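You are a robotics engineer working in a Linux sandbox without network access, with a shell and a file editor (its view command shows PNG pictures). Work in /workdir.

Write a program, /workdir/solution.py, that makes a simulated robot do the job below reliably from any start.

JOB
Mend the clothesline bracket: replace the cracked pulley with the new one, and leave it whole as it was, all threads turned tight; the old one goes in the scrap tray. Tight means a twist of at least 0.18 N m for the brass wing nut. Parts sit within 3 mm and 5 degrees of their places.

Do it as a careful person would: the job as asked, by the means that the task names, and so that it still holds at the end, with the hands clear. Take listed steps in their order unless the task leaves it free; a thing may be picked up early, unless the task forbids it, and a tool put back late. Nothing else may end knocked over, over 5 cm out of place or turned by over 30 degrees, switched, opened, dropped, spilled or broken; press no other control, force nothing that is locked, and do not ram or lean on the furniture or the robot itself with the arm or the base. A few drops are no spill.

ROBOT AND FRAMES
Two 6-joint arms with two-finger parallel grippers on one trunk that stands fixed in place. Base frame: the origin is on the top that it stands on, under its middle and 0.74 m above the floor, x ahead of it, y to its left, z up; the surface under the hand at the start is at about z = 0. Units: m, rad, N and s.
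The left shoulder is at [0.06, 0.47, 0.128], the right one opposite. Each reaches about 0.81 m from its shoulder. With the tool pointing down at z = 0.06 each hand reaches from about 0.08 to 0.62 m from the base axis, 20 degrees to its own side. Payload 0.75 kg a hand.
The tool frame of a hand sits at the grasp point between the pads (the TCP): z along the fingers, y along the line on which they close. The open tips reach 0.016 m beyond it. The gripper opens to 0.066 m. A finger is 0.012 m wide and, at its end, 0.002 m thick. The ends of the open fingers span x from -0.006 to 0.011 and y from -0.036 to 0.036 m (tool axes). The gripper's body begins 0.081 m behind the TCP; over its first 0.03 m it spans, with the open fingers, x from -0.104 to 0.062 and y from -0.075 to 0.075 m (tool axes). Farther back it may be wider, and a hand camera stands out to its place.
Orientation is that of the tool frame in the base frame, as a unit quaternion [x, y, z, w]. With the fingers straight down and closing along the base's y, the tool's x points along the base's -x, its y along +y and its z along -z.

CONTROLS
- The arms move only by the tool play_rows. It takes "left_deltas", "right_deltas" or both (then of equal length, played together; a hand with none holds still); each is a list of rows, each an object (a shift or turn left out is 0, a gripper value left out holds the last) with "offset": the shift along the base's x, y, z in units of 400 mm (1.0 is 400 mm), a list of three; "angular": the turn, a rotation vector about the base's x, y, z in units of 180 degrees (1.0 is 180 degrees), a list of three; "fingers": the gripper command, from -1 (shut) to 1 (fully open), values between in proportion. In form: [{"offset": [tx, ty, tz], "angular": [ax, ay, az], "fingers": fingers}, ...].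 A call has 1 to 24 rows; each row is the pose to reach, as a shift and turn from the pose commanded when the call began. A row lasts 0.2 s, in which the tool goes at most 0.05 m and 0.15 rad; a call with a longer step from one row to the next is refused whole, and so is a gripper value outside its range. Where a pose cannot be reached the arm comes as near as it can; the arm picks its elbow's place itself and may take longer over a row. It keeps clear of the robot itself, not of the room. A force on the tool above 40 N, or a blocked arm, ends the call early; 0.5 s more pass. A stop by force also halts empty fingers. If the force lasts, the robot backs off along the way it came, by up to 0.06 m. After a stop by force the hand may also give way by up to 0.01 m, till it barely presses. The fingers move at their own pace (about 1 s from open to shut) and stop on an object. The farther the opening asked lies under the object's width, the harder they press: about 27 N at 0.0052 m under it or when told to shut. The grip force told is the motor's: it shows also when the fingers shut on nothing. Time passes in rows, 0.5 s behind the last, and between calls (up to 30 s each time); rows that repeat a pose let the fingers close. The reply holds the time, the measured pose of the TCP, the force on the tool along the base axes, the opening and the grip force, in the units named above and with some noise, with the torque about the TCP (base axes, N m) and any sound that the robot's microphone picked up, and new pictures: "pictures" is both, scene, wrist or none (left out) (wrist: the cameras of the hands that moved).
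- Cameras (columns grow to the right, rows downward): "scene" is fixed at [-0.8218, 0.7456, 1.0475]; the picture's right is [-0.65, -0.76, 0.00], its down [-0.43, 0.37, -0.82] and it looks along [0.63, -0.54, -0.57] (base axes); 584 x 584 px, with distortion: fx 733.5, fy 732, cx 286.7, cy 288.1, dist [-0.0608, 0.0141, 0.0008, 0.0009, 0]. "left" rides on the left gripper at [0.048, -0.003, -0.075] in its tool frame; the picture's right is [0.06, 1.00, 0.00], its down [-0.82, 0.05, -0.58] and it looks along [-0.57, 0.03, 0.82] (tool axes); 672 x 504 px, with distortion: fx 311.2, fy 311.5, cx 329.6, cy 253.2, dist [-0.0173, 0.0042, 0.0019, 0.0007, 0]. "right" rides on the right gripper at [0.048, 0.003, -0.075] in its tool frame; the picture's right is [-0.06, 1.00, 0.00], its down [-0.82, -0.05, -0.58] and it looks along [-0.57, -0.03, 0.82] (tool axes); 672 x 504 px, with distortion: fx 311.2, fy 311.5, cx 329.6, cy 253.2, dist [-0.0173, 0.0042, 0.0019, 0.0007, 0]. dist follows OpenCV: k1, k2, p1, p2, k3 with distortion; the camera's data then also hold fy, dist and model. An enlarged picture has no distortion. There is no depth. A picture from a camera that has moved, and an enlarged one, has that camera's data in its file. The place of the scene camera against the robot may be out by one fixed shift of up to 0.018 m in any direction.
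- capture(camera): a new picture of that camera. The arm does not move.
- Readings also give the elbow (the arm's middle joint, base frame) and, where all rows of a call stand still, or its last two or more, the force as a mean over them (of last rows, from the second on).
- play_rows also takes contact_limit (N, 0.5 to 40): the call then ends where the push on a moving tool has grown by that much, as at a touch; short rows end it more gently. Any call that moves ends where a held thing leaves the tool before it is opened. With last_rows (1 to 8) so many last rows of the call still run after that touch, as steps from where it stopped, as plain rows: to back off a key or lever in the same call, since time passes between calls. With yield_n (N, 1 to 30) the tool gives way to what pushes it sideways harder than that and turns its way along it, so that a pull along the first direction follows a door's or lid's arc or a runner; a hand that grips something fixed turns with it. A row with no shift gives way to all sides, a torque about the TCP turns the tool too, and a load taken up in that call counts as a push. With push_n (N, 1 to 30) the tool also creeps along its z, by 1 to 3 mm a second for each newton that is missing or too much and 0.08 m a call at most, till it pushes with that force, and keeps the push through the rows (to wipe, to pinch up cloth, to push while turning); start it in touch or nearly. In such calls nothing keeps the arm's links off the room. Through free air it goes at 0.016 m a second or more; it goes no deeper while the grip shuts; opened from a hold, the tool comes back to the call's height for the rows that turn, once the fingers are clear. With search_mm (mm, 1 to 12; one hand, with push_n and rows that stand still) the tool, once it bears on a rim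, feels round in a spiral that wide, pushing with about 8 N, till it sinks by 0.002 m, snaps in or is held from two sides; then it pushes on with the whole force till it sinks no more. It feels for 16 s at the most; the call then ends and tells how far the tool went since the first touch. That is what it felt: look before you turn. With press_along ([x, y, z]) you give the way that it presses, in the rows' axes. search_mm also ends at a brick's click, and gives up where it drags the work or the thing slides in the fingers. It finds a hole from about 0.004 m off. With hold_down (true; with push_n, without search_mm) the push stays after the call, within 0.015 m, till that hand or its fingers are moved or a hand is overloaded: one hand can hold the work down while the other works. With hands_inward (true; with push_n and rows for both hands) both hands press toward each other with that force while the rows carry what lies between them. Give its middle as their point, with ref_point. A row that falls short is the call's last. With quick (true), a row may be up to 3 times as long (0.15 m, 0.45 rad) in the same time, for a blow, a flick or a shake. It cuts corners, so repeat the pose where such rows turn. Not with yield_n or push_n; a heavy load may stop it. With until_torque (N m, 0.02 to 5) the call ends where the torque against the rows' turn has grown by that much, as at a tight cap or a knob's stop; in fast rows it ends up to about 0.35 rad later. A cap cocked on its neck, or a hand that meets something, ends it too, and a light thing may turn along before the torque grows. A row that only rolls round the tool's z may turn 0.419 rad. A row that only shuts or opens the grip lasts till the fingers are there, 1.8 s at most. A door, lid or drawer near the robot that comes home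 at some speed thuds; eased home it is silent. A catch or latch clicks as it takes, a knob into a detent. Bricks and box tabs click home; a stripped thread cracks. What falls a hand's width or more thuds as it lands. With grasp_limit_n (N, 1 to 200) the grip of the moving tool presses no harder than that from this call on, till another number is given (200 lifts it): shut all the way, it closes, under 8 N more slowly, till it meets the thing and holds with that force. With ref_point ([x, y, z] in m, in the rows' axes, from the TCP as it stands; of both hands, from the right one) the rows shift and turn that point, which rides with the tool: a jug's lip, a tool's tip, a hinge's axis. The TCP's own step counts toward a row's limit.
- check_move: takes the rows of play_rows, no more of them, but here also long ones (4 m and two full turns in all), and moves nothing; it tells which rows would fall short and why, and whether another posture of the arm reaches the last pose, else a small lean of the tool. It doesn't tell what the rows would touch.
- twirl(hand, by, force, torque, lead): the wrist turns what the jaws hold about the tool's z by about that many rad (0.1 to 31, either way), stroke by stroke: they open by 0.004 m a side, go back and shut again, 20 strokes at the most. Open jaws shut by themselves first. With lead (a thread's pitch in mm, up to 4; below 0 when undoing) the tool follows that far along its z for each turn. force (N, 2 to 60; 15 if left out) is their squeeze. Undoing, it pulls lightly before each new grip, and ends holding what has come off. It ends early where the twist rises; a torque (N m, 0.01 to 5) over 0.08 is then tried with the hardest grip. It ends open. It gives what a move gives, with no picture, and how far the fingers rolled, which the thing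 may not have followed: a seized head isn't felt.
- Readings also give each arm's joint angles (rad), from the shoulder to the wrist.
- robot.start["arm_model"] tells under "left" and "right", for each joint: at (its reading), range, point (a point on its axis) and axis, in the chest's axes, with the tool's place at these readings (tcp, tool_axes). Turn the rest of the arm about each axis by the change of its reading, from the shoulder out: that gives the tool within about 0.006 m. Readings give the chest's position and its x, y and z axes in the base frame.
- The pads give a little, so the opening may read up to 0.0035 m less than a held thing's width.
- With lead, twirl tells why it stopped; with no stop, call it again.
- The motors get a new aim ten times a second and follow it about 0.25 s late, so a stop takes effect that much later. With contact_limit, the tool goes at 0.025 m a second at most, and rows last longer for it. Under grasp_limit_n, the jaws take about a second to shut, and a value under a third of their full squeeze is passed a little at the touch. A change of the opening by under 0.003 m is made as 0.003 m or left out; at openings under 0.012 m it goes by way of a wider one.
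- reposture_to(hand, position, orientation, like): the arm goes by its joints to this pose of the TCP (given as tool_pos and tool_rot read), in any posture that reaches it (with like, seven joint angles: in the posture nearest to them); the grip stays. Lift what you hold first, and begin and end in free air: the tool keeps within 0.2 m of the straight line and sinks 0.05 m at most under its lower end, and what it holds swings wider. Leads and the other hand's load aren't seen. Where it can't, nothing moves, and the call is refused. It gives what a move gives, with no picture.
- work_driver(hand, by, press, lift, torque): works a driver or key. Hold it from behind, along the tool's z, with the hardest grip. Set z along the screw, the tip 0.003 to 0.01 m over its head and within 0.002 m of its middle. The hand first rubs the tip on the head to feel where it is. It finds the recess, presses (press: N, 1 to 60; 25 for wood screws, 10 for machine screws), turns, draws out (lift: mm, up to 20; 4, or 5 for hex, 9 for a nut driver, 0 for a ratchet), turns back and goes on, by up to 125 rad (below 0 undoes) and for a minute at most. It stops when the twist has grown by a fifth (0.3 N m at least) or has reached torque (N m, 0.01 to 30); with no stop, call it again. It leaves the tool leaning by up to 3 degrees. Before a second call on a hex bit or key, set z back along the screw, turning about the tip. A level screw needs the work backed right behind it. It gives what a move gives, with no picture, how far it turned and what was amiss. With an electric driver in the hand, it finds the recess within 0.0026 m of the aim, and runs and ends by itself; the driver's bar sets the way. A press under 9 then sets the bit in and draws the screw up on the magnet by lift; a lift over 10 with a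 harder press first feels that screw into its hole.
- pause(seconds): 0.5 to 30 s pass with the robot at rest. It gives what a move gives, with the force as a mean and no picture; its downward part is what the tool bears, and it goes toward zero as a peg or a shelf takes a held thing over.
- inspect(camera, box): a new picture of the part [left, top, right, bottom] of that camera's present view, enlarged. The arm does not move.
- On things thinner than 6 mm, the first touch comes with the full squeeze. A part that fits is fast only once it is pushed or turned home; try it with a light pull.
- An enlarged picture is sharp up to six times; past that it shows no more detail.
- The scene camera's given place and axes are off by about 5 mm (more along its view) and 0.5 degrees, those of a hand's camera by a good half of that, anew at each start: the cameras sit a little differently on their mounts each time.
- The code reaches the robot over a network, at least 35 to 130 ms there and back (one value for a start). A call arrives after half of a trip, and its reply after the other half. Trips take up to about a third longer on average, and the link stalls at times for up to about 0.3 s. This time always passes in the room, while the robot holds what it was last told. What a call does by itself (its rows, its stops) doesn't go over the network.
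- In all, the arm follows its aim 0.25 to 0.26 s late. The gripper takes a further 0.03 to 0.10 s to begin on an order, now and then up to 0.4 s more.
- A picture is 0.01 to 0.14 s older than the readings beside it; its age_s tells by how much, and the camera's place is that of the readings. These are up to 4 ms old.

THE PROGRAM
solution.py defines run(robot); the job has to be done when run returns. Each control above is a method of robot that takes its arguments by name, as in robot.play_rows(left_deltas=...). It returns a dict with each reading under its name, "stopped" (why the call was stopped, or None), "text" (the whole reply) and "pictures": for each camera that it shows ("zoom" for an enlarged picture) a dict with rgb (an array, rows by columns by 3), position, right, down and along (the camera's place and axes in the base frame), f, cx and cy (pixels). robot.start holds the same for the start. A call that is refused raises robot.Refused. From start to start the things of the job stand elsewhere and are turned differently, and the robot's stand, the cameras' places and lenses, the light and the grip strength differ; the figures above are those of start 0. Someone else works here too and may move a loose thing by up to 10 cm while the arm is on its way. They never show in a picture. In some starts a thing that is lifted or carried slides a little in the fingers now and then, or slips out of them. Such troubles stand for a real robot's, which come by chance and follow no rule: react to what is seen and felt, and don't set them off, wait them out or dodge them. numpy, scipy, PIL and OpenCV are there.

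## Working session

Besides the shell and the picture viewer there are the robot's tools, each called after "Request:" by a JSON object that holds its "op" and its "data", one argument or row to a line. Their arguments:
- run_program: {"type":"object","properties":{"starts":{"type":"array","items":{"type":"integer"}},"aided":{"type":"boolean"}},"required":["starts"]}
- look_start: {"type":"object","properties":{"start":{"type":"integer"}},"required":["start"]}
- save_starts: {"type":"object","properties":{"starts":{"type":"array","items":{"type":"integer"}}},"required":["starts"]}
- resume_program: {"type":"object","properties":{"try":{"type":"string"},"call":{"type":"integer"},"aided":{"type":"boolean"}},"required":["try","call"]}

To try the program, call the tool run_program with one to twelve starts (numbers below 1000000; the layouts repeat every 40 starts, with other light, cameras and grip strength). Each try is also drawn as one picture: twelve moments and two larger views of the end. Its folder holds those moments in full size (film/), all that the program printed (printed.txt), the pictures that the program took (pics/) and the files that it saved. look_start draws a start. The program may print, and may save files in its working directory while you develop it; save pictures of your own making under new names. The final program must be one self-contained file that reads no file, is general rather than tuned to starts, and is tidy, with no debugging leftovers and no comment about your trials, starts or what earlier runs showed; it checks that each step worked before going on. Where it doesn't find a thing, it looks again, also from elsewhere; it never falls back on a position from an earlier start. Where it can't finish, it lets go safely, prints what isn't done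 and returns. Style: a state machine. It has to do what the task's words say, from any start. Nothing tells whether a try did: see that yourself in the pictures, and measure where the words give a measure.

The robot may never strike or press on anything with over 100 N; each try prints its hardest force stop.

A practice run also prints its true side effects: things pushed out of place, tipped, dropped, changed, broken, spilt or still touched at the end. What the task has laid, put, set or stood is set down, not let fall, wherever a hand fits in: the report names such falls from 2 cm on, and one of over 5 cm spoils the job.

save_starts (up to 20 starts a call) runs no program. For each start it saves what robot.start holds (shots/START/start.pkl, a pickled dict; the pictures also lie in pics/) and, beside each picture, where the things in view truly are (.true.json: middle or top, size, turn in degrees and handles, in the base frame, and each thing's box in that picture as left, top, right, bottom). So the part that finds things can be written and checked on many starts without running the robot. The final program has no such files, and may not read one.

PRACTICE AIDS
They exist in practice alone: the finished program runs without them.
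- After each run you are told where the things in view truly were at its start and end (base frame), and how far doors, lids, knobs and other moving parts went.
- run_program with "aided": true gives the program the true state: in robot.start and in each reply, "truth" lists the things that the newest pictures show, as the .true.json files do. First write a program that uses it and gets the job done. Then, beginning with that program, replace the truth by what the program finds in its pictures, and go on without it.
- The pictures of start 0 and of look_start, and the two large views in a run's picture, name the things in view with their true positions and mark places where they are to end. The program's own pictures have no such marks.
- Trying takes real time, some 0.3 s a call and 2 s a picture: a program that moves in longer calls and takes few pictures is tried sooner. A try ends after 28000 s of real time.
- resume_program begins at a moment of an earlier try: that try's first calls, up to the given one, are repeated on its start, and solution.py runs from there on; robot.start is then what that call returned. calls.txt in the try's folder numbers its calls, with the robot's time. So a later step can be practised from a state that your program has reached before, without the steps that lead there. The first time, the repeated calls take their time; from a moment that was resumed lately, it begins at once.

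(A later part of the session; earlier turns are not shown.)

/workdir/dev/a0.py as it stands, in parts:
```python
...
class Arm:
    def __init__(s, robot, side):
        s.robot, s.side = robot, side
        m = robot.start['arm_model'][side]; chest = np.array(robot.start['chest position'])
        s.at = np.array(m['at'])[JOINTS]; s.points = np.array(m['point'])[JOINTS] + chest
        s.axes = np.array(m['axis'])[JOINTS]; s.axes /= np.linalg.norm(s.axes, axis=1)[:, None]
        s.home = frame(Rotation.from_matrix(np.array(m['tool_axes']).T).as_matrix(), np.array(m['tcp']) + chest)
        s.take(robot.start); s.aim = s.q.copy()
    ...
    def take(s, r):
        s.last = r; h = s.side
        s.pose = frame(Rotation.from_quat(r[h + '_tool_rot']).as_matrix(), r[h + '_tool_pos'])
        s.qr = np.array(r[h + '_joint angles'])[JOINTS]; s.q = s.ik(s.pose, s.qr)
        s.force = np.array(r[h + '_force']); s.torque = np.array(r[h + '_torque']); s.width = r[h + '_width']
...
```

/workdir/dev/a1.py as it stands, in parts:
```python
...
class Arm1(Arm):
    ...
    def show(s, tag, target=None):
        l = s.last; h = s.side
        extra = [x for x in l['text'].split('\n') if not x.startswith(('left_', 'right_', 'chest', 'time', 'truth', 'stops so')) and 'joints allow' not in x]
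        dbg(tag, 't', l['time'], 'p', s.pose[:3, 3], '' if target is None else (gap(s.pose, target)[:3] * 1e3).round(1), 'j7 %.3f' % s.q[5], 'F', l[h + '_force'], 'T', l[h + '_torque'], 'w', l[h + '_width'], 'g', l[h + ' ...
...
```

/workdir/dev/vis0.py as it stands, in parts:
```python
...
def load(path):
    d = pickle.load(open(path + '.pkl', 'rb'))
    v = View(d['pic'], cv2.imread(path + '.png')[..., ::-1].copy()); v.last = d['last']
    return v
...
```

View /workdir/pics/v.png

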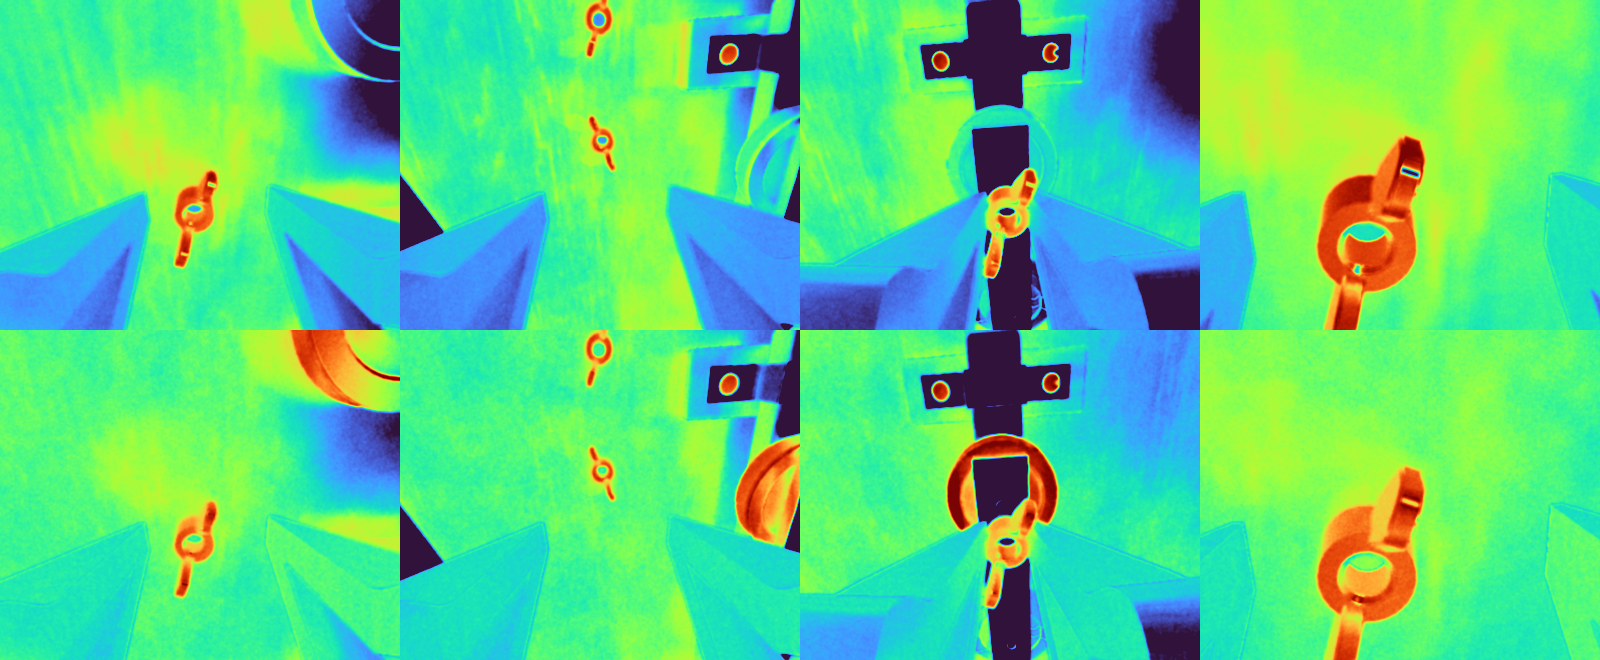

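```bash
mkdir -p /workdir/dev/src; cd /workdir/dev/src; cat > 00_head.py <<'E'
"""Mend the clothesline bracket: swap its cracked pulley for the new one.

The hand cameras are aligned on their own fingers and the arms on the bracket.  Every
loose thing is followed by fitting its shape to the pictures.  A state machine (Job)
picks the next step from what is known about the things and checks each step by sight.
Lengths are in metres, except in the shape tables, which are in millimetres.
"""
import itertools
from collections import Counter, namedtuple

import cv2
import numpy as np
from scipy import ndimage
from scipy.spatial.transform import Rotation

# ---------------------------------------------------------------- poses

UP = np.array([0.0, 0.0, 1.0])


def turn(vector):
    return cv2.Rodrigues(np.asarray(vector, float))[0]


def frame(rotation, position):
    pose = np.eye(4)
    pose[:3, :3], pose[:3, 3] = rotation, position
    return pose


def at(x=0.0, y=0.0, z=0.0, yaw=0.0):
    return frame(turn([0, 0, yaw]), [x, y, z])


def turned(x=0.0, y=0.0, z=0.0):
    return frame(turn([x, y, z]), [0, 0, 0])


def inverse(pose):
    return frame(pose[:3, :3].T, -pose[:3, :3].T @ pose[:3, 3])


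def apply(pose, points):
    return np.asarray(points) @ pose[:3, :3].T + pose[:3, 3]


def gap(goal, pose):
    """The shift and the turn (six numbers) that bring pose to goal."""
    return np.r_[goal[:3, 3] - pose[:3, 3], Rotation.from_matrix(goal[:3, :3] @ pose[:3, :3].T).as_rotvec()]


def moved(pose, change):
    return frame(turn(change[3:]) @ pose[:3, :3], pose[:3, 3] + change[:3])


def shifted(pose, shift):
    return frame(pose[:3, :3], pose[:3, 3] + shift)


def yaw_of(pose):
    return np.arctan2(pose[1, 0], pose[0, 0])


def tilt_of(pose):
    return np.arccos(np.clip(pose[2, 2], -1, 1))


def apart(one, other):
    """The level distance between two poses."""
    return np.hypot(*(one[:2, 3] - other[:2, 3]))


def wrap(angle, period=2 * np.pi):
    return (angle + period / 2) % period - period / 2


def hand_down(x, y, z, yaw=0.0, lean=0.0):
    """A tool pose with the fingers down, leant about the line on which they close."""
    return at(x, y, z, yaw) @ turned(y=np.pi + lean)


E
cat > 10_shapes.py <<'E'
# ---------------------------------------------------------------- shapes

# A body is a list of convex parts.  A part without a colour only hides what lies behind
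# it; a traced part has an outline that is sharp enough to measure with.
Part = namedtuple('Part', 'colour points traced', defaults=[True])


def box(xs, ys, zs):
    return np.array(list(itertools.product(xs, ys, zs))) / 1000


def disc(radius, zs, x=0, y=0, corners=40):
    angles = np.linspace(0, 2 * np.pi, corners, endpoint=False)
    return np.array([(x + radius * np.cos(a), y + radius * np.sin(a), z) for a in angles for z in zs]) / 1000


def pulley_body(colour, x=0, z=0):
    return [Part(colour, disc(28, (z, z + 2.5), x)), Part(colour, disc(28, (z + 15.5, z + 18), x))]


def nut_body():
    wing = ((5, 2), (7, 2), (15.5, 8), (18, 14), (17.5, 19), (14.5, 21), (11.5, 20), (6, 11))
    wings = [np.array([(side * x, y, z) for x, z in wing for y in (-1.8, 1.8)]) / 1000 for side in (-1, 1)]
    return [Part('brass', points) for points in [disc(7, (0, 11), corners=24)] + wings]


def bar_body():
    holes = [Part('hole', disc(3.6, (10.1,), x, corners=16)) for x in (-90, 0, 90)]
    return [Part(None, box((-112, 112), (-12, 12), (0, 9.9))), Part('grey', box((-112, 112), (-12, 12), (10,)))] + holes


def tray_body():
    corners = itertools.product((-1, 1), repeat=2)
    rings = [disc(9, (z,), sx * (51 - inset), sy * (46 - inset), 16) for sx, sy in corners for z, inset in ((0, 2), (28, 0))]
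    return [Part('red', np.vstack(rings))]


def bracket_body():
    """What stays in place: arm, blocks, wall plate, pins and the two sound pulleys."""
    parts = [Part(None, box((-163, 184), (-12.5, 12.5), (31, 55))), Part('grey', box((-160, 184), (-11, 11), (56,)), False),
             Part(None, box((183, 188), (-41, 41), (3, 84))), Part(None, disc(4, (56.5, 86), corners=8))]
    for x in (-140, 152):
        parts += [Part(None, box((x - 16, x + 16), (-51, 51), (0, 35))), Part(None, box((x - 9, x + 9), (-15, 15), (31, 59)))]
    for x in (-90, 90):
        parts += pulley_body('green', x, 59) + [Part(None, disc(3, (88.2, 102.5), x, corners=8))]
    return parts


def finger_slice(width, side, height):
    """The corners of a finger's cross-section, so many millimetres behind its tip."""
    inner, outer, z = width * 500, width * 500 + 1.83 + 0.435 * height, 16 - height
    corners = [(-2.35 - 0.361 * height, inner + 0.102 * height), (-2.35 - 0.361 * height, outer),
               (7.6 + 0.203 * height, outer), (7.6 + 0.203 * height, inner + 0.102 * height)]
    return np.array([(x, side * y, z) for x, y in corners]) / 1000


def fingers_body(width):
    return [Part('dark', np.vstack([finger_slice(width, side, height) for height in span]), span[0] == 0)
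            for side in (-1, 1) for span in ((0, 40), (36, 95))]


E
cat > 20_sight.py <<'E'
# ---------------------------------------------------------------- sight

WOOD = np.array([180.0, 135.0, 78.0])
Stroke = namedtuple('Stroke', 'part own corners')
Fit = namedtuple('Fit', 'values spread support edges')


def white_balance(pictures):
    """Channel gains that bring the table top to its standard colour."""
    pixels = np.vstack([cv2.blur(picture['rgb'], (5, 5))[:250:4, ::4].reshape(-1, 3) for picture in pictures]) + 1.0
    red, green, blue = pixels.T
    wood = (red > 50) & (blue < 0.65 * red) & (green > 0.5 * red) & (green < red)
    return WOOD / np.median(pixels[wood], axis=0) if wood.sum() > 100 else np.ones(3)


def camera_pose(picture):
    axes = np.array([picture['right'], picture['down'], picture['along']], float).T
    return frame(Rotation.from_matrix(axes).as_matrix(), picture['position'])


def sample(image, pixels):
    pixels = np.asarray(pixels, np.float32)
    return cv2.remap(image, pixels[..., 0], pixels[..., 1], cv2.INTER_LINEAR, borderMode=cv2.BORDER_REPLICATE)


class View:
    """One picture, with the camera's pose in the room and the bodies known to be in it."""

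    def __init__(self, picture, gains):
        self.focus = np.array([picture['f'], picture.get('fy', picture['f'])])
        self.centre = np.array([picture['cx'], picture['cy']])
        matrix = np.eye(3)
        matrix[:2, :2], matrix[:2, 2] = np.diag(self.focus), self.centre
        rgb = cv2.undistort(np.ascontiguousarray(picture['rgb']), matrix, np.array(picture.get('dist', [0] * 5), float))
        self.size = np.array(rgb.shape[1::-1])
        r, g, b = cv2.split(cv2.GaussianBlur(rgb * gains.astype(np.float32), (0, 0), 0.8))
        pale = b - 0.7 * g + 17
        # A field is linear in the colours and falls off across a thing's edge.
        self.field = {'green': g - r, 'red': r - 1.4 * g, 'brass': -pale, 'grey': pale, 'cream': pale,
                      'hole': -pale, 'dark': -r - g - b}
        grey = (b > 0.8 * g) & (g > 55) & (r < 1.3 * g) & (r > 0.8 * g)
        self.shows = {
            'green': g - r > 0.08 * (g + r) + 3,
            'red': r > 1.9 * g + 10,
            'brass': (pale < -15) & (r > g),
            'grey': grey,
            'cream': (g > 0.82 * r) & (g < 1.05 * r) & (b < 0.88 * g) & (pale > 5) & (g > 45),
            'hole': ~grey,
            'dark': np.maximum(r, b) < 75,
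            'wood': (abs(r - 1.22 * g - 15) < 12 + np.maximum(pale, 0)) & (pale > -15) & (b < 0.87 * g) & (r > 1.15 * g) & (g > 45)}
        self.pose = np.eye(4)
        self.below = []     # (body, pose) of the things in the room
        self.above = []     # (body, pose) of the fingers and of what they hold

    def pixels(self, points):
        """Where points given in the camera's axes show."""
        return points[..., :2] / np.maximum(points[..., 2:], 1e-4) * self.focus + self.centre

    def inside(self, pixels, margin=3):
        return ((pixels > margin) & (pixels < self.size - 1 - margin)).all(axis=-1)

    def ground(self, pixel, height):
        """The point at that height which shows at the pixel, or None above the horizon."""
        ray = self.pose[:3, :3] @ np.r_[(pixel - self.centre) / self.focus, 1]
        return self.pose[:3, 3] + ray * (height - self.pose[2, 3]) / ray[2] if ray[2] < -0.2 else None

    def corners(self, part, pose):
        """The corners of a part's outline, in the camera's axes."""
        points = apply(inverse(self.pose) @ pose, part.points)
        behind = points[:, 2] < 0.01
        if behind.all():
            return None
        if behind.any():
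            a, b = points[behind][:, None], points[~behind][None]
            cuts = a + (b - a) * (0.01 - a[..., 2:]) / (b[..., 2:] - a[..., 2:])
            points = np.vstack([points[~behind], cuts.reshape(-1, 3)])
        return points[cv2.convexHull(self.pixels(points).astype(np.float32), returnPoints=False)[:, 0]]

    def paint(self, body=(), pose=None, held=False):
        """Draw all parts from the bottom up.  Gives them and, per pixel, the number of the top one."""
        def parts(bodies):
            return [(part, where, parts is body) for parts, where in bodies for part in parts]
        own = [(body, pose)]
        layers = sorted(parts(self.below + own * (not held)), key=lambda e: (e[0].points @ e[1][2, :3]).min() + e[1][2, 3])
        strokes, numbers = [], np.full(self.size[::-1], -1, np.int16)
        for part, where, is_own in layers + parts(self.above + own * held):
            corners = self.corners(part, where)
            if corners is None:
                continue
            outline = np.round(self.pixels(corners) * 8).astype(np.int32)
            cv2.fillConvexPoly(numbers, outline, len(strokes), shift=3)
            if not is_own and part.colour in (None, 'dark', 'brass'):
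                cv2.polylines(numbers, [outline], True, len(strokes), 4, shift=3)
            strokes.append(Stroke(part, is_own, corners))
        return strokes, numbers

    def outline(self, body, pose, held):
        """Points on the body's visible edges: per colour, in the body's axes, with pixels and normals."""
        strokes, numbers = self.paint(body, pose, held)
        colours = np.array([stroke.part.colour for stroke in strokes] + [None])
        for number, (part, own, corners) in enumerate(strokes):
            if not (own and part.colour and part.traced):
                continue
            ends = np.vstack([corners, corners[:1]])
            path = self.pixels(ends)
            sides = np.diff(path, axis=0)
            length = np.r_[0, np.cumsum(np.hypot(*sides.T) + 1e-9)]
            spots = np.arange(1, length[-1], 4.0 if length[-1] > 200 else 2.5)
            pixels = np.c_[np.interp(spots, length, path[:, 0]), np.interp(spots, length, path[:, 1])]
            depths = 1 / np.interp(spots, length, 1 / ends[:, 2])
            normals = (sides[:, ::-1] * [1, -1] / np.diff(length)[:, None])[np.searchsorted(length, spots) - 1]
            keep = self.inside(pixels, 5)
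            pixels, depths, normals = pixels[keep], depths[keep], normals[keep]
            inner, outer = (numbers[tuple(np.round(pixels + step * normals).astype(int).T[::-1])] for step in (-1.5, 2.5))
            keep = (colours[inner] == part.colour) & (outer < number) & (colours[outer] != part.colour)
            if keep.any():
                points = np.c_[(pixels - self.centre) / self.focus, np.ones(len(pixels))] * depths[:, None]
                yield part.colour, apply(inverse(pose) @ self.pose, points[keep]), pixels[keep], normals[keep]

    def edges(self, colour, pixels, normals, reach):
        """For each point, how far along its normal the colour ends, or NaN if it does not."""
        steps = np.arange(-reach - 2, reach + 2.1, 0.5)
        lines = pixels[:, None] + normals[:, None] * steps[:, None]
        field, shows = sample(self.field[colour], lines), sample(self.shows[colour].view(np.uint8), lines) > 0
        fall = field[:, 3:-5] - field[:, 5:-3]
        proper = (shows[:, :-8] | shows[:, 2:-6]) & ~shows[:, 8:] & self.inside(lines[:, 4:-4])
        worth = fall * proper / (1 + (steps[4:-4] / reach) ** 2)
        rows, best = np.arange(len(pixels)), np.clip(worth.argmax(axis=1), 1, fall.shape[1] - 2)
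        a, b, c = (fall[rows, best + k] for k in (-1, 0, 1))
        offsets = steps[4:-4][best] + 0.5 * np.clip((a - c) / np.minimum(2 * (a - 2 * b + c), -1e-6), -1, 1)
        return np.where(proper[rows, best] & (b > 2), offsets, np.nan)

    def match(self, body, pose, reach, held=False):
        """Slide the body's picture by up to reach pixels.  Gives the best agreement (up to 1) and its pose."""
        strokes, numbers = self.paint(body, pose, held)
        own = [number for number, stroke in enumerate(strokes) if stroke.own]
        if not own:
            return 0.0, pose
        numbers = numbers[::2, ::2]
        covered = np.array([not stroke.own and number > own[0] for number, stroke in enumerate(strokes)] + [False])[numbers]
        alone = np.full(np.add(numbers.shape, 2 * reach), -1, np.int16)
        for number in own:
            outline = np.round((self.pixels(strokes[number].corners) / 2 + reach) * 8).astype(np.int32)
            cv2.fillConvexPoly(alone, outline, number, shift=3)
        left, top, wide, high = cv2.boundingRect(cv2.dilate((alone >= 0).view(np.uint8), np.ones((9, 9))))
        half, total, most = reach // 2, 0.0, 0.0
        for colour in {part.colour for part in body} - {None, 'hole'}:
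            is_colour = np.array([stroke.part.colour == colour for stroke in strokes] + [False])
            area = is_colour[alone[top:top + high, left:left + wide]].astype(np.float32)
            if area.sum() < 4:
                continue
            rim = cv2.dilate(area, np.ones((7, 7))) - area
            template = area / area.sum() - rim / max(rim.sum(), 1)
            foreign = is_colour[numbers] & ~np.isin(numbers, own)
            seen = np.pad(np.where(covered | foreign, 0, self.shows[colour][::2, ::2] - 0.5).astype(np.float32), reach + half)
            total = total + cv2.matchTemplate(seen[top:top + high + 2 * half, left:left + wide + 2 * half], template, cv2.TM_CCORR)
            most += 1
        if not most:
            return 0.0, pose
        _, best, _, spot = cv2.minMaxLoc(total)
        middle = apply(pose, np.vstack([part.points for part in body if part.colour]).mean(axis=0))
        there = self.ground(self.pixels(apply(inverse(self.pose), middle)) + 2 * (np.array(spot) - half), middle[2])
        return (0.0, pose) if there is None else (best / most, shifted(pose, there - middle))

    def fit(self, body, place, spread, start=None, held=False, reaches=(10, 6, 3, 2)):
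        """Fit the body's outline to the picture.

        place(values) gives the body's pose; the values are expected round zero, with the
        covariance spread @ spread.T.  The first edges are sought from the pose start.
        """
        x, camera = np.zeros(spread.shape[1]), inverse(self.pose)
        for reach in reaches:
            traces = list(self.outline(body, place(spread @ x) if start is None else start, held))
            if not traces:
                return Fit(spread @ x, spread, 0.0, 0)
            offsets = np.concatenate([self.edges(colour, pixels, normals, reach) for colour, _, pixels, normals in traces])
            found = np.isfinite(offsets)
            points, pixels, normals = (np.vstack([trace[k] for trace in traces])[found] for k in (1, 2, 3))
            targets = (pixels * normals).sum(axis=1) + offsets[found]

            def misses(x):
                return (self.pixels(apply(camera @ place(spread @ x), points)) * normals).sum(axis=1) - targets
            for scale in (100 if start is not None else reach, reach / 2, reach / 4):
                miss = misses(x)
                slopes = np.array([misses(x + step) - miss for step in np.eye(len(x)) * 1e-3]).T * 1e3
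                weighted = slopes.T / (1 + (miss / scale) ** 2)
                normal = weighted @ slopes + np.eye(len(x))
                x = x - np.linalg.solve(normal, weighted @ miss + x)
            start = None
        good = int((abs(misses(x)) < 1.2).sum())
        return Fit(spread @ x, spread @ np.linalg.inv(np.linalg.cholesky(normal)).T, good / len(found), good)

    def blobs(self, colour, height):
        """The places at that height of the patches of a colour that no known body explains."""
        unexplained = self.shows[colour] & (self.paint()[1] < 0)
        _, _, stats, middles = cv2.connectedComponentsWithStats(cv2.dilate(unexplained.view(np.uint8), np.ones((3, 3))))
        for area, middle in zip(stats[1:, cv2.CC_STAT_AREA], middles[1:]):
            point = self.ground(middle, height)
            if point is not None and area > 40:
                distance = np.linalg.norm(point - self.pose[:3, 3])
                depth = (point - self.pose[:3, 3]) @ self.pose[:3, 2]
                yield point, area * depth ** 3 / distance / self.focus.prod()


E
cd ..; cat > tv.py <<'E'
# offline test helpers
import pickle, glob, time, sys, json
for f in ('00_head', '10_shapes', '20_sight'): exec(open(f'/workdir/dev/src/{f}.py').read())
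np.set_printoptions(precision=4, suppress=True, linewidth=200)
def loadpic(path):
    d = pickle.load(open(f'/workdir/runs/{path}.pkl', 'rb')); d['pic']['rgb'] = cv2.imread(f'/workdir/runs/{path}.png')[..., ::-1].copy(); return d
def toolpose(l, h): return frame(Rotation.from_quat(l[h + '_tool_rot']).as_matrix(), l[h + '_tool_pos'])
def draw(v, pic, items, held=False):
    K = np.eye(3); K[:2, :2] = np.diag(v.focus); K[:2, 2] = v.centre
    im = cv2.undistort(pic['rgb'], K, np.array(pic.get('dist', [0] * 5), float))[..., ::-1].copy()
    for body, pose in items:
        for c, P, p, n in v.outline(body, pose, held):
            o = v.edges(c, p, n, 2)
            for a, b in zip(p, o): im[int(round(a[1])), int(round(a[0]))] = (255, 255, 0) if abs(b) < 1.2 else (255, 0, 255)
    return im
E
cat > t1.py <<'E'
from tv import *
M = pickle.load(open('mounts.pkl', 'rb')); ims = []
for st in (0, 3, 30, 6):
    for h in ('left', 'right'):
        ds = [loadpic(f'004_start{st}/f_{h}_{w}') for w in (66, 40, 14)]
        g = white_balance([d['pic'] for d in ds]); M0 = inverse(toolpose(ds[0]['last'], h)) @ camera_pose(ds[0]['pic'])
        mount = M0; L = np.diag([.003] * 3 + [.005] * 3); s = ''
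        for i, d in enumerate(ds[:2]):
            t = time.time(); v = View(d['pic'], g); v.pose = mount; body = fingers_body(d['last'][h + '_width'])
            start = v.match(body, np.eye(4), 40, True)[1] if i == 0 else None
            f = v.fit(body, lambda x: v.pose @ inverse(moved(mount, x)), L, start, True, (12, 8, 4, 2, 2))
            mount = moved(mount, f.values); L = f.spread; v.pose = mount
            e = inverse(M[st, h]); tip = lambda m: apply(inverse(m), [0, 0, .01])
            s += f' | {(tip(mount) - tip(M[st, h])) * 1e3} {np.degrees(gap(mount, M[st, h])[3:]).round(2)} {f.support:.2f} {f.edges} {time.time() - t:.2f}'
            if st == 0: ims.append(draw(v, d['pic'], [(body, np.eye(4))], True))
        print(st, h, s)
print(ds[0]['pic']['right'], ds[0]['pic']['position'], list(ds[0]['pic']))
cv2.imwrite('../pics/v.png', np.hstack(ims[:2]))
E
python3 t1.py
```

```text
0 left  | [-0.0064 -0.127   0.2637] [-0.01 -0.03  0.03] 0.97 161 0.09 | [-0.0125 -0.1238  0.3268] [-0.03  0.    0.01] 0.99 150 0.13
0 right  | [-0.0352 -0.0808  0.218 ] [-0.04  0.   -0.03] 1.00 160 0.06 | [-0.0305 -0.0961  0.2869] [-0.06 -0.01 -0.03] 0.99 147 0.05
3 left  | [-0.0167 -0.0266  0.0537] [ 0.14 -0.18  0.13] 1.00 163 0.07 | [-0.0144 -0.0351  0.1024] [ 0.08 -0.18  0.08] 1.00 151 0.05
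3 right  | [-0.0448 -0.0342  0.0663] [ 0.01 -0.06 -0.01] 0.96 150 0.06 | [-0.0305 -0.0508  0.1973] [-0.01 -0.04 -0.01] 0.99 142 0.04
30 left  | [ 0.0187 -0.0912  0.2016] [-0.11 -0.01 -0.03] 0.99 167 0.06 | [ 0.0082 -0.094   0.2991] [-0.07  0.   -0.02] 0.99 154 0.04
30 right  | [-0.0203 -0.0628  0.1706] [-0.23 -0.   -0.15] 1.00 166 0.06 | [-0.0166 -0.0817  0.293 ] [-0.21 -0.   -0.13] 0.99 153 0.04
6 left  | [-0.0142 -0.0905  0.1715] [ 0.08 -0.12  0.11] 0.99 157 0.07 | [-0.0172 -0.0869  0.1868] [ 0.05 -0.11  0.09] 0.99 143 0.04
6 right  | [-0.0362 -0.0559  0.13  ] [-0.07 -0.08 -0.06] 1.00 166 0.06 | [-0.0284 -0.0678  0.1802] [-0.07 -0.09 -0.05] 1.00 150 0.04
[0.06   0.9982 0.0054] [ 0.2008 -0.3967  0.3556] ['position', 'right', 'down', 'along', 'f', 'cx', 'cy', 'fy', 'dist', 'model', 'age_s', 'rgb']
```

View /workdir/pics/v.png

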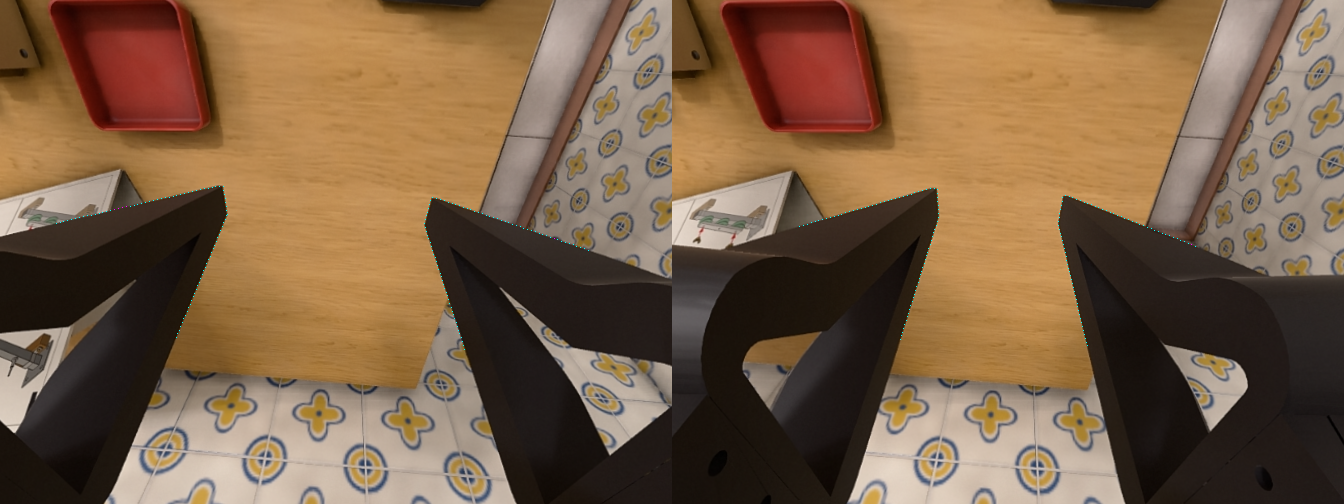

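```bash
cd /workdir/dev; python3 - <<'E'
import pickle, numpy as np
L = pickle.load(open('../runs/019_start0/log.pkl','rb'))
seen=set()
for n,name,k,d in L['log']:
    if name not in seen: seen.add(name); print(name, [x for x in d]); print('   ', repr(d['text'][-420:]))
m=L['start']['arm_model']['right']; print({k:np.round(v,3).tolist() for k,v in m.items()}); print(list(L['start']))
import glob
T=set()
for f in glob.glob('../runs/0*/log.pkl'):
    for n,name,k,d in pickle.load(open(f,'rb'))['log']:
        for x in d['text'].split('\n'):
            if not x.startswith(('left_', 'right_', 'chest', 'time', 'truth', 'stops so')):
                import re
                T.add((name, re.sub(r'-?[\d.]+\d','#',x)[:330]))
for t in sorted(T): print(t)
E
```

```text
play_rows ['stopped', 'text', 'time', 'left_tool_pos', 'left_tool_rot', 'left_force', 'left_torque', 'left_width', 'left_grip_force', 'left_joint angles', 'left_elbow', 'right_tool_pos', 'right_tool_rot', 'right_force', 'right_torque', 'right_width', 'right_grip_force', 'right_joint angles', 'right_elbow', "left joints allow a turn about the tool's z of", 'chest position', 'chest axes', 'truth', 'pictures']
    "ol_rot: [-0.004, 1.0, -0.008, -0.008]\nright_force: [-1.1, -0.1, -2.1]\nright_torque: [0.04, -0.07, -0.03]\nright_width: 0.066\nright_grip_force: 0.0\nright_joint angles: [0.864, 0.037, 0.0, 1.428, 0.002, 1.698, 0.857]\nright_elbow: [0.106, -0.4161, 0.4261]\nleft joints allow a turn about the tool's z of: [3.316, -2.618]\nchest position: [0.0001, 0.0001, 0.1282]\nchest axes: [[1.0, 0.0, 0.0], [0.0, 1.0, 0.0], [0.0, 0.0, 1.0]]"
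pause ['stopped', 'text', 'time', 'left_tool_pos', 'left_tool_rot', 'left_force', 'left_mean force', 'left_torque', 'left_width', 'left_grip_force', 'left_joint angles', 'left_elbow', 'right_tool_pos', 'right_tool_rot', 'right_force', 'right_mean force', 'right_torque', 'right_width', 'right_grip_force', 'right_joint angles', 'right_elbow', 'chest position', 'chest axes', 'truth', 'pictures']
    '0.2484, -0.401, 0.3026]\nright_tool_rot: [0.002, 1.0, 0.004, 0.003]\nright_force: [3.3, 2.5, 3.8]\nright_mean force: [2.97, 2.59, 3.35]\nright_torque: [0.01, -0.06, -0.02]\nright_width: 0.066\nright_grip_force: 0.1\nright_joint angles: [0.346, -0.492, 0.0, 1.787, 0.007, 1.84, 0.349]\nright_elbow: [-0.0238, -0.5002, 0.421]\nchest position: [0.0001, 0.0001, 0.1282]\nchest axes: [[1.0, 0.0, 0.0], [0.0, 1.0, 0.0], [0.0, 0.0, 1.0]]'
capture ['stopped', 'text', 'taken', 'truth', 'pictures']
    'taken'Traceback (most recent call last):
  File "<stdin>", line 6, in <module>
    return _wrapfunc(a, 'round', decimals=decimals, out=out)
    return _wrapit(obj, method, *args, **kwds)
    result = getattr(arr, method)(*args, **kwds)
numpy._core._exceptions._UFuncOutputCastingError: Cannot cast ufunc 'multiply' output from dtype('float64') to dtype('bool') with casting rule 'same_kind'
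```

```bash
cd /workdir/dev; python3 - <<'E'
import pickle, numpy as np, re
L = pickle.load(open('../runs/019_start0/log.pkl','rb'))
m=L['start']['arm_model']['right']; print(m)
import glob
T=set()
for f in glob.glob('../runs/0*/log.pkl'):
    for n,name,k,d in pickle.load(open(f,'rb'))['log']:
        if name in ('check_move','twirl'): continue
        for x in d['text'].split('\n'):
            if not x.startswith(('left_', 'right_', 'chest', 'time', 'truth', 'stops so')):
                T.add((name, re.sub(r'-?[\d.]*\d','#',x)[:400]))
        if d.get('stopped'): T.add(('STOP', re.sub(r'-?[\d.]*\d','#',d['stopped'])[:200]))
for t in sorted(T): print(t)
E
cut -c1-330 ../runs/018_start0/dbg.txt | grep -v "every row" | tail -8
```

```text
{'at': [0.86429, 0.03718, 0.0, 1.4282, 0.00227, 1.69594, 0.85643], 'range': [[-3.05433, 3.05433], [-1.81514, 1.22173], [0.0, 0.0], [0.03491, 3.10669], [-3.05433, 3.05433], [-1.8326, 2.19911], [-3.05433, 3.05433]], 'point': [[0.06, -0.47, -0.048], [0.06, -0.47, 0.0], [0.06, -0.47, 0.0], [0.1059, -0.4162, 0.2976], [0.235, -0.265, 0.3186], [0.2995, -0.1893, 0.3292], [0.298, -0.1907, 0.2244]], 'axis': [[0.0, 0.0, 1.0], [-0.7607, 0.6491, 0.0], [0.0, 0.0, 0.0], [-0.7607, 0.6491, 0.0], [0.6455, 0.7565, 0.1052], [-0.7608, 0.649, 0.0023], [-0.0146, -0.0136, -0.9998]], 'slides': [False, False, False, False, False, False, False], 'tcp': [0.2967, -0.192, 0.1295], 'tool_axes': [[-0.9999, -0.0072, 0.0139], [-0.0074, 0.9999, -0.0135], [-0.0138, -0.0136, -0.9998]]}
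[0.04, 0, 0.15] 1.6 right hand would fall short: row 1 (row 1: the arm would meet the robot's body; short by 0.017 m and 0.244 rad; no clear posture reaches the last pose from here; it does with the tool turned by [0.0, 0.524, 0.0] rad about the base 
[0.04, 0, 0.15] -1.6 right hand would fall short: row 1 (row 1: the arm would meet the robot's body; short by 0.022 m and 0.401 rad; no clear posture reaches the last pose from here; it does with the tool turned by [0.0, 0.524, 0.0] rad about the base 
[-0.08, -0.122, 0.02] 0 right hand would fall short: row 1 (row 1: the arm would meet the robot's body; short by 0.175 m and 0.384 rad; another posture of the arm reaches the last pose) 
[-0.08, -0.122, 0.02] 1.6 right hand would fall short: row 1 (row 1: the arm would meet the robot's body; short by 0.205 m and 1.065 rad; another posture of the arm reaches the last pose) 
[-0.08, -0.122, 0.02] -1.6 right hand would fall short: row 1 (row 1: the arm would meet the robot's body; short by 0.212 m and 1.379 rad; another posture of the arm reaches the last pose) 
[0.01, -0.338, 0.02] 0 right hand would fall short: row 1 (row 1: the arm would meet the robot's body; short by 0.045 m and 0.07 rad; no clear posture reaches the last pose from here) 
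[0.01, -0.338, 0.02] 1.6 right hand would fall short: row 1 (row 1: the arm would meet the robot's body; short by 0.011 m and 0.035 rad; no clear posture reaches the last pose from here; it does with the tool turned by [-0.192, -0.192, 0.0] rad about the  
[0.01, -0.338, 0.02] -1.6 right hand would fall short: row 1 (row 1: joint 6 at its end (1 is at the shoulder); short by 0.086 m and 0.401 rad; no clear posture reaches the last pose from here; it does with the tool turned by [-0.192, -0.192, 0.0] rad abou Traceback (most recent call last):
  File "<stdin>", line 7, in <module>
ValueError: not enough values to unpack (expected 4, got 3)
```

```bash
cd /workdir/dev; python3 - <<'E'
import pickle, numpy as np, re
import glob
T=set()
for f in glob.glob('../runs/0*/log.pkl'):
    for e in pickle.load(open(f,'rb'))['log']:
        name,k,d = e[-3:]
        if name in ('check_move','twirl'): continue
        for x in d['text'].split('\n'):
            if not x.startswith(('left_', 'right_', 'chest', 'time', 'truth', 'stops so')):
                T.add((name, re.sub(r'-?[\d.]*\d','#',x)[:400]))
        if d.get('stopped'): T.add(('STOP', re.sub(r'-?[\d.]*\d','#',d['stopped'])[:200]))
for t in sorted(T): print(t)
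E
grep "every row" ../runs/018_start0/dbg.txt | tail -1; grep "^\[0.06" ../runs/018_start0/dbg.txt | head -1
```

```text
[0.04, 0, 0.15] 0 every row is in reach 
[0.06, 0, 0.02] 0 right hand would fall short: row 1 (row 1: the arm would meet the robot's body; short by 0.044 m and 0.175 rad; no clear posture reaches the last pose from here; it does with the tool turned by [-0.192, 0.192, 0.0] rad about the b ['stopped', 'text', 'right hand would fall short', 'truth', 'pictures']Traceback (most recent call last):
  File "<stdin>", line 8, in <module>
TypeError: 'NoneType' object is not subscriptable
```

```bash
cd /workdir/dev; python3 - <<'E'
import pickle, numpy as np, re
import glob
T=set()
for f in glob.glob('../runs/0*/log.pkl'):
    for e in pickle.load(open(f,'rb'))['log']:
        name,k,d = e[-3:]
        if name in ('check_move','twirl') or not isinstance(d, dict) or 'text' not in d: continue
        for x in d['text'].split('\n'):
            if not x.startswith(('left_', 'right_', 'chest', 'time', 'truth', 'stops so')):
                T.add((name, re.sub(r'-?[\d.]*\d','#',x)[:400]))
        if d.get('stopped'): T.add(('STOP', re.sub(r'-?[\d.]*\d','#',d['stopped'])[:200]))
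for t in sorted(T): print(t)
E
```

```text
('STOP', 'stopped in row # (right hand): it sank and bears again, or is held from two sides; the commanded pose is now the measured one')
('STOP', 'stopped in row # (right hand): the force on the tool passed its limit at # N (the readings are from after the stop); the commanded pose is now the measured one')
('STOP', 'stopped in row # (right hand): the held thing left the tool; the commanded pose is now the measured one')
('capture', 'taken')
('inspect', '# times; it has an f, cx and cy of its own')
('play_rows', 'left hand out of reach, approached as far as the arm can: row # (row #: the arm is stretched; short by # m and # rad)')
('play_rows', "left joints allow a turn about the tool's z of: [#, #]")
('play_rows', 'right hand out of reach, approached as far as the arm can: row # (row #: joint # at its end (# is at the shoulder); short by # m and # rad)')
('play_rows', 'right hand out of reach, approached as far as the arm can: row # (row #: the arm is stretched; short by # m and # rad)')
('play_rows', "right joints allow a turn about the tool's z of: [#, #]")
('play_rows', 'stopped in row # (right hand): it sank and bears again, or is held from two sides; the commanded pose is now the measured one')
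('play_rows', 'stopped in row # (right hand): the force on the tool passed its limit at # N (the readings are from after the stop); the commanded pose is now the measured one')
('play_rows', 'stopped in row # (right hand): the held thing left the tool; the commanded pose is now the measured one')
('play_rows', 'the right tool went since the first touch: [#, #, #]')
```

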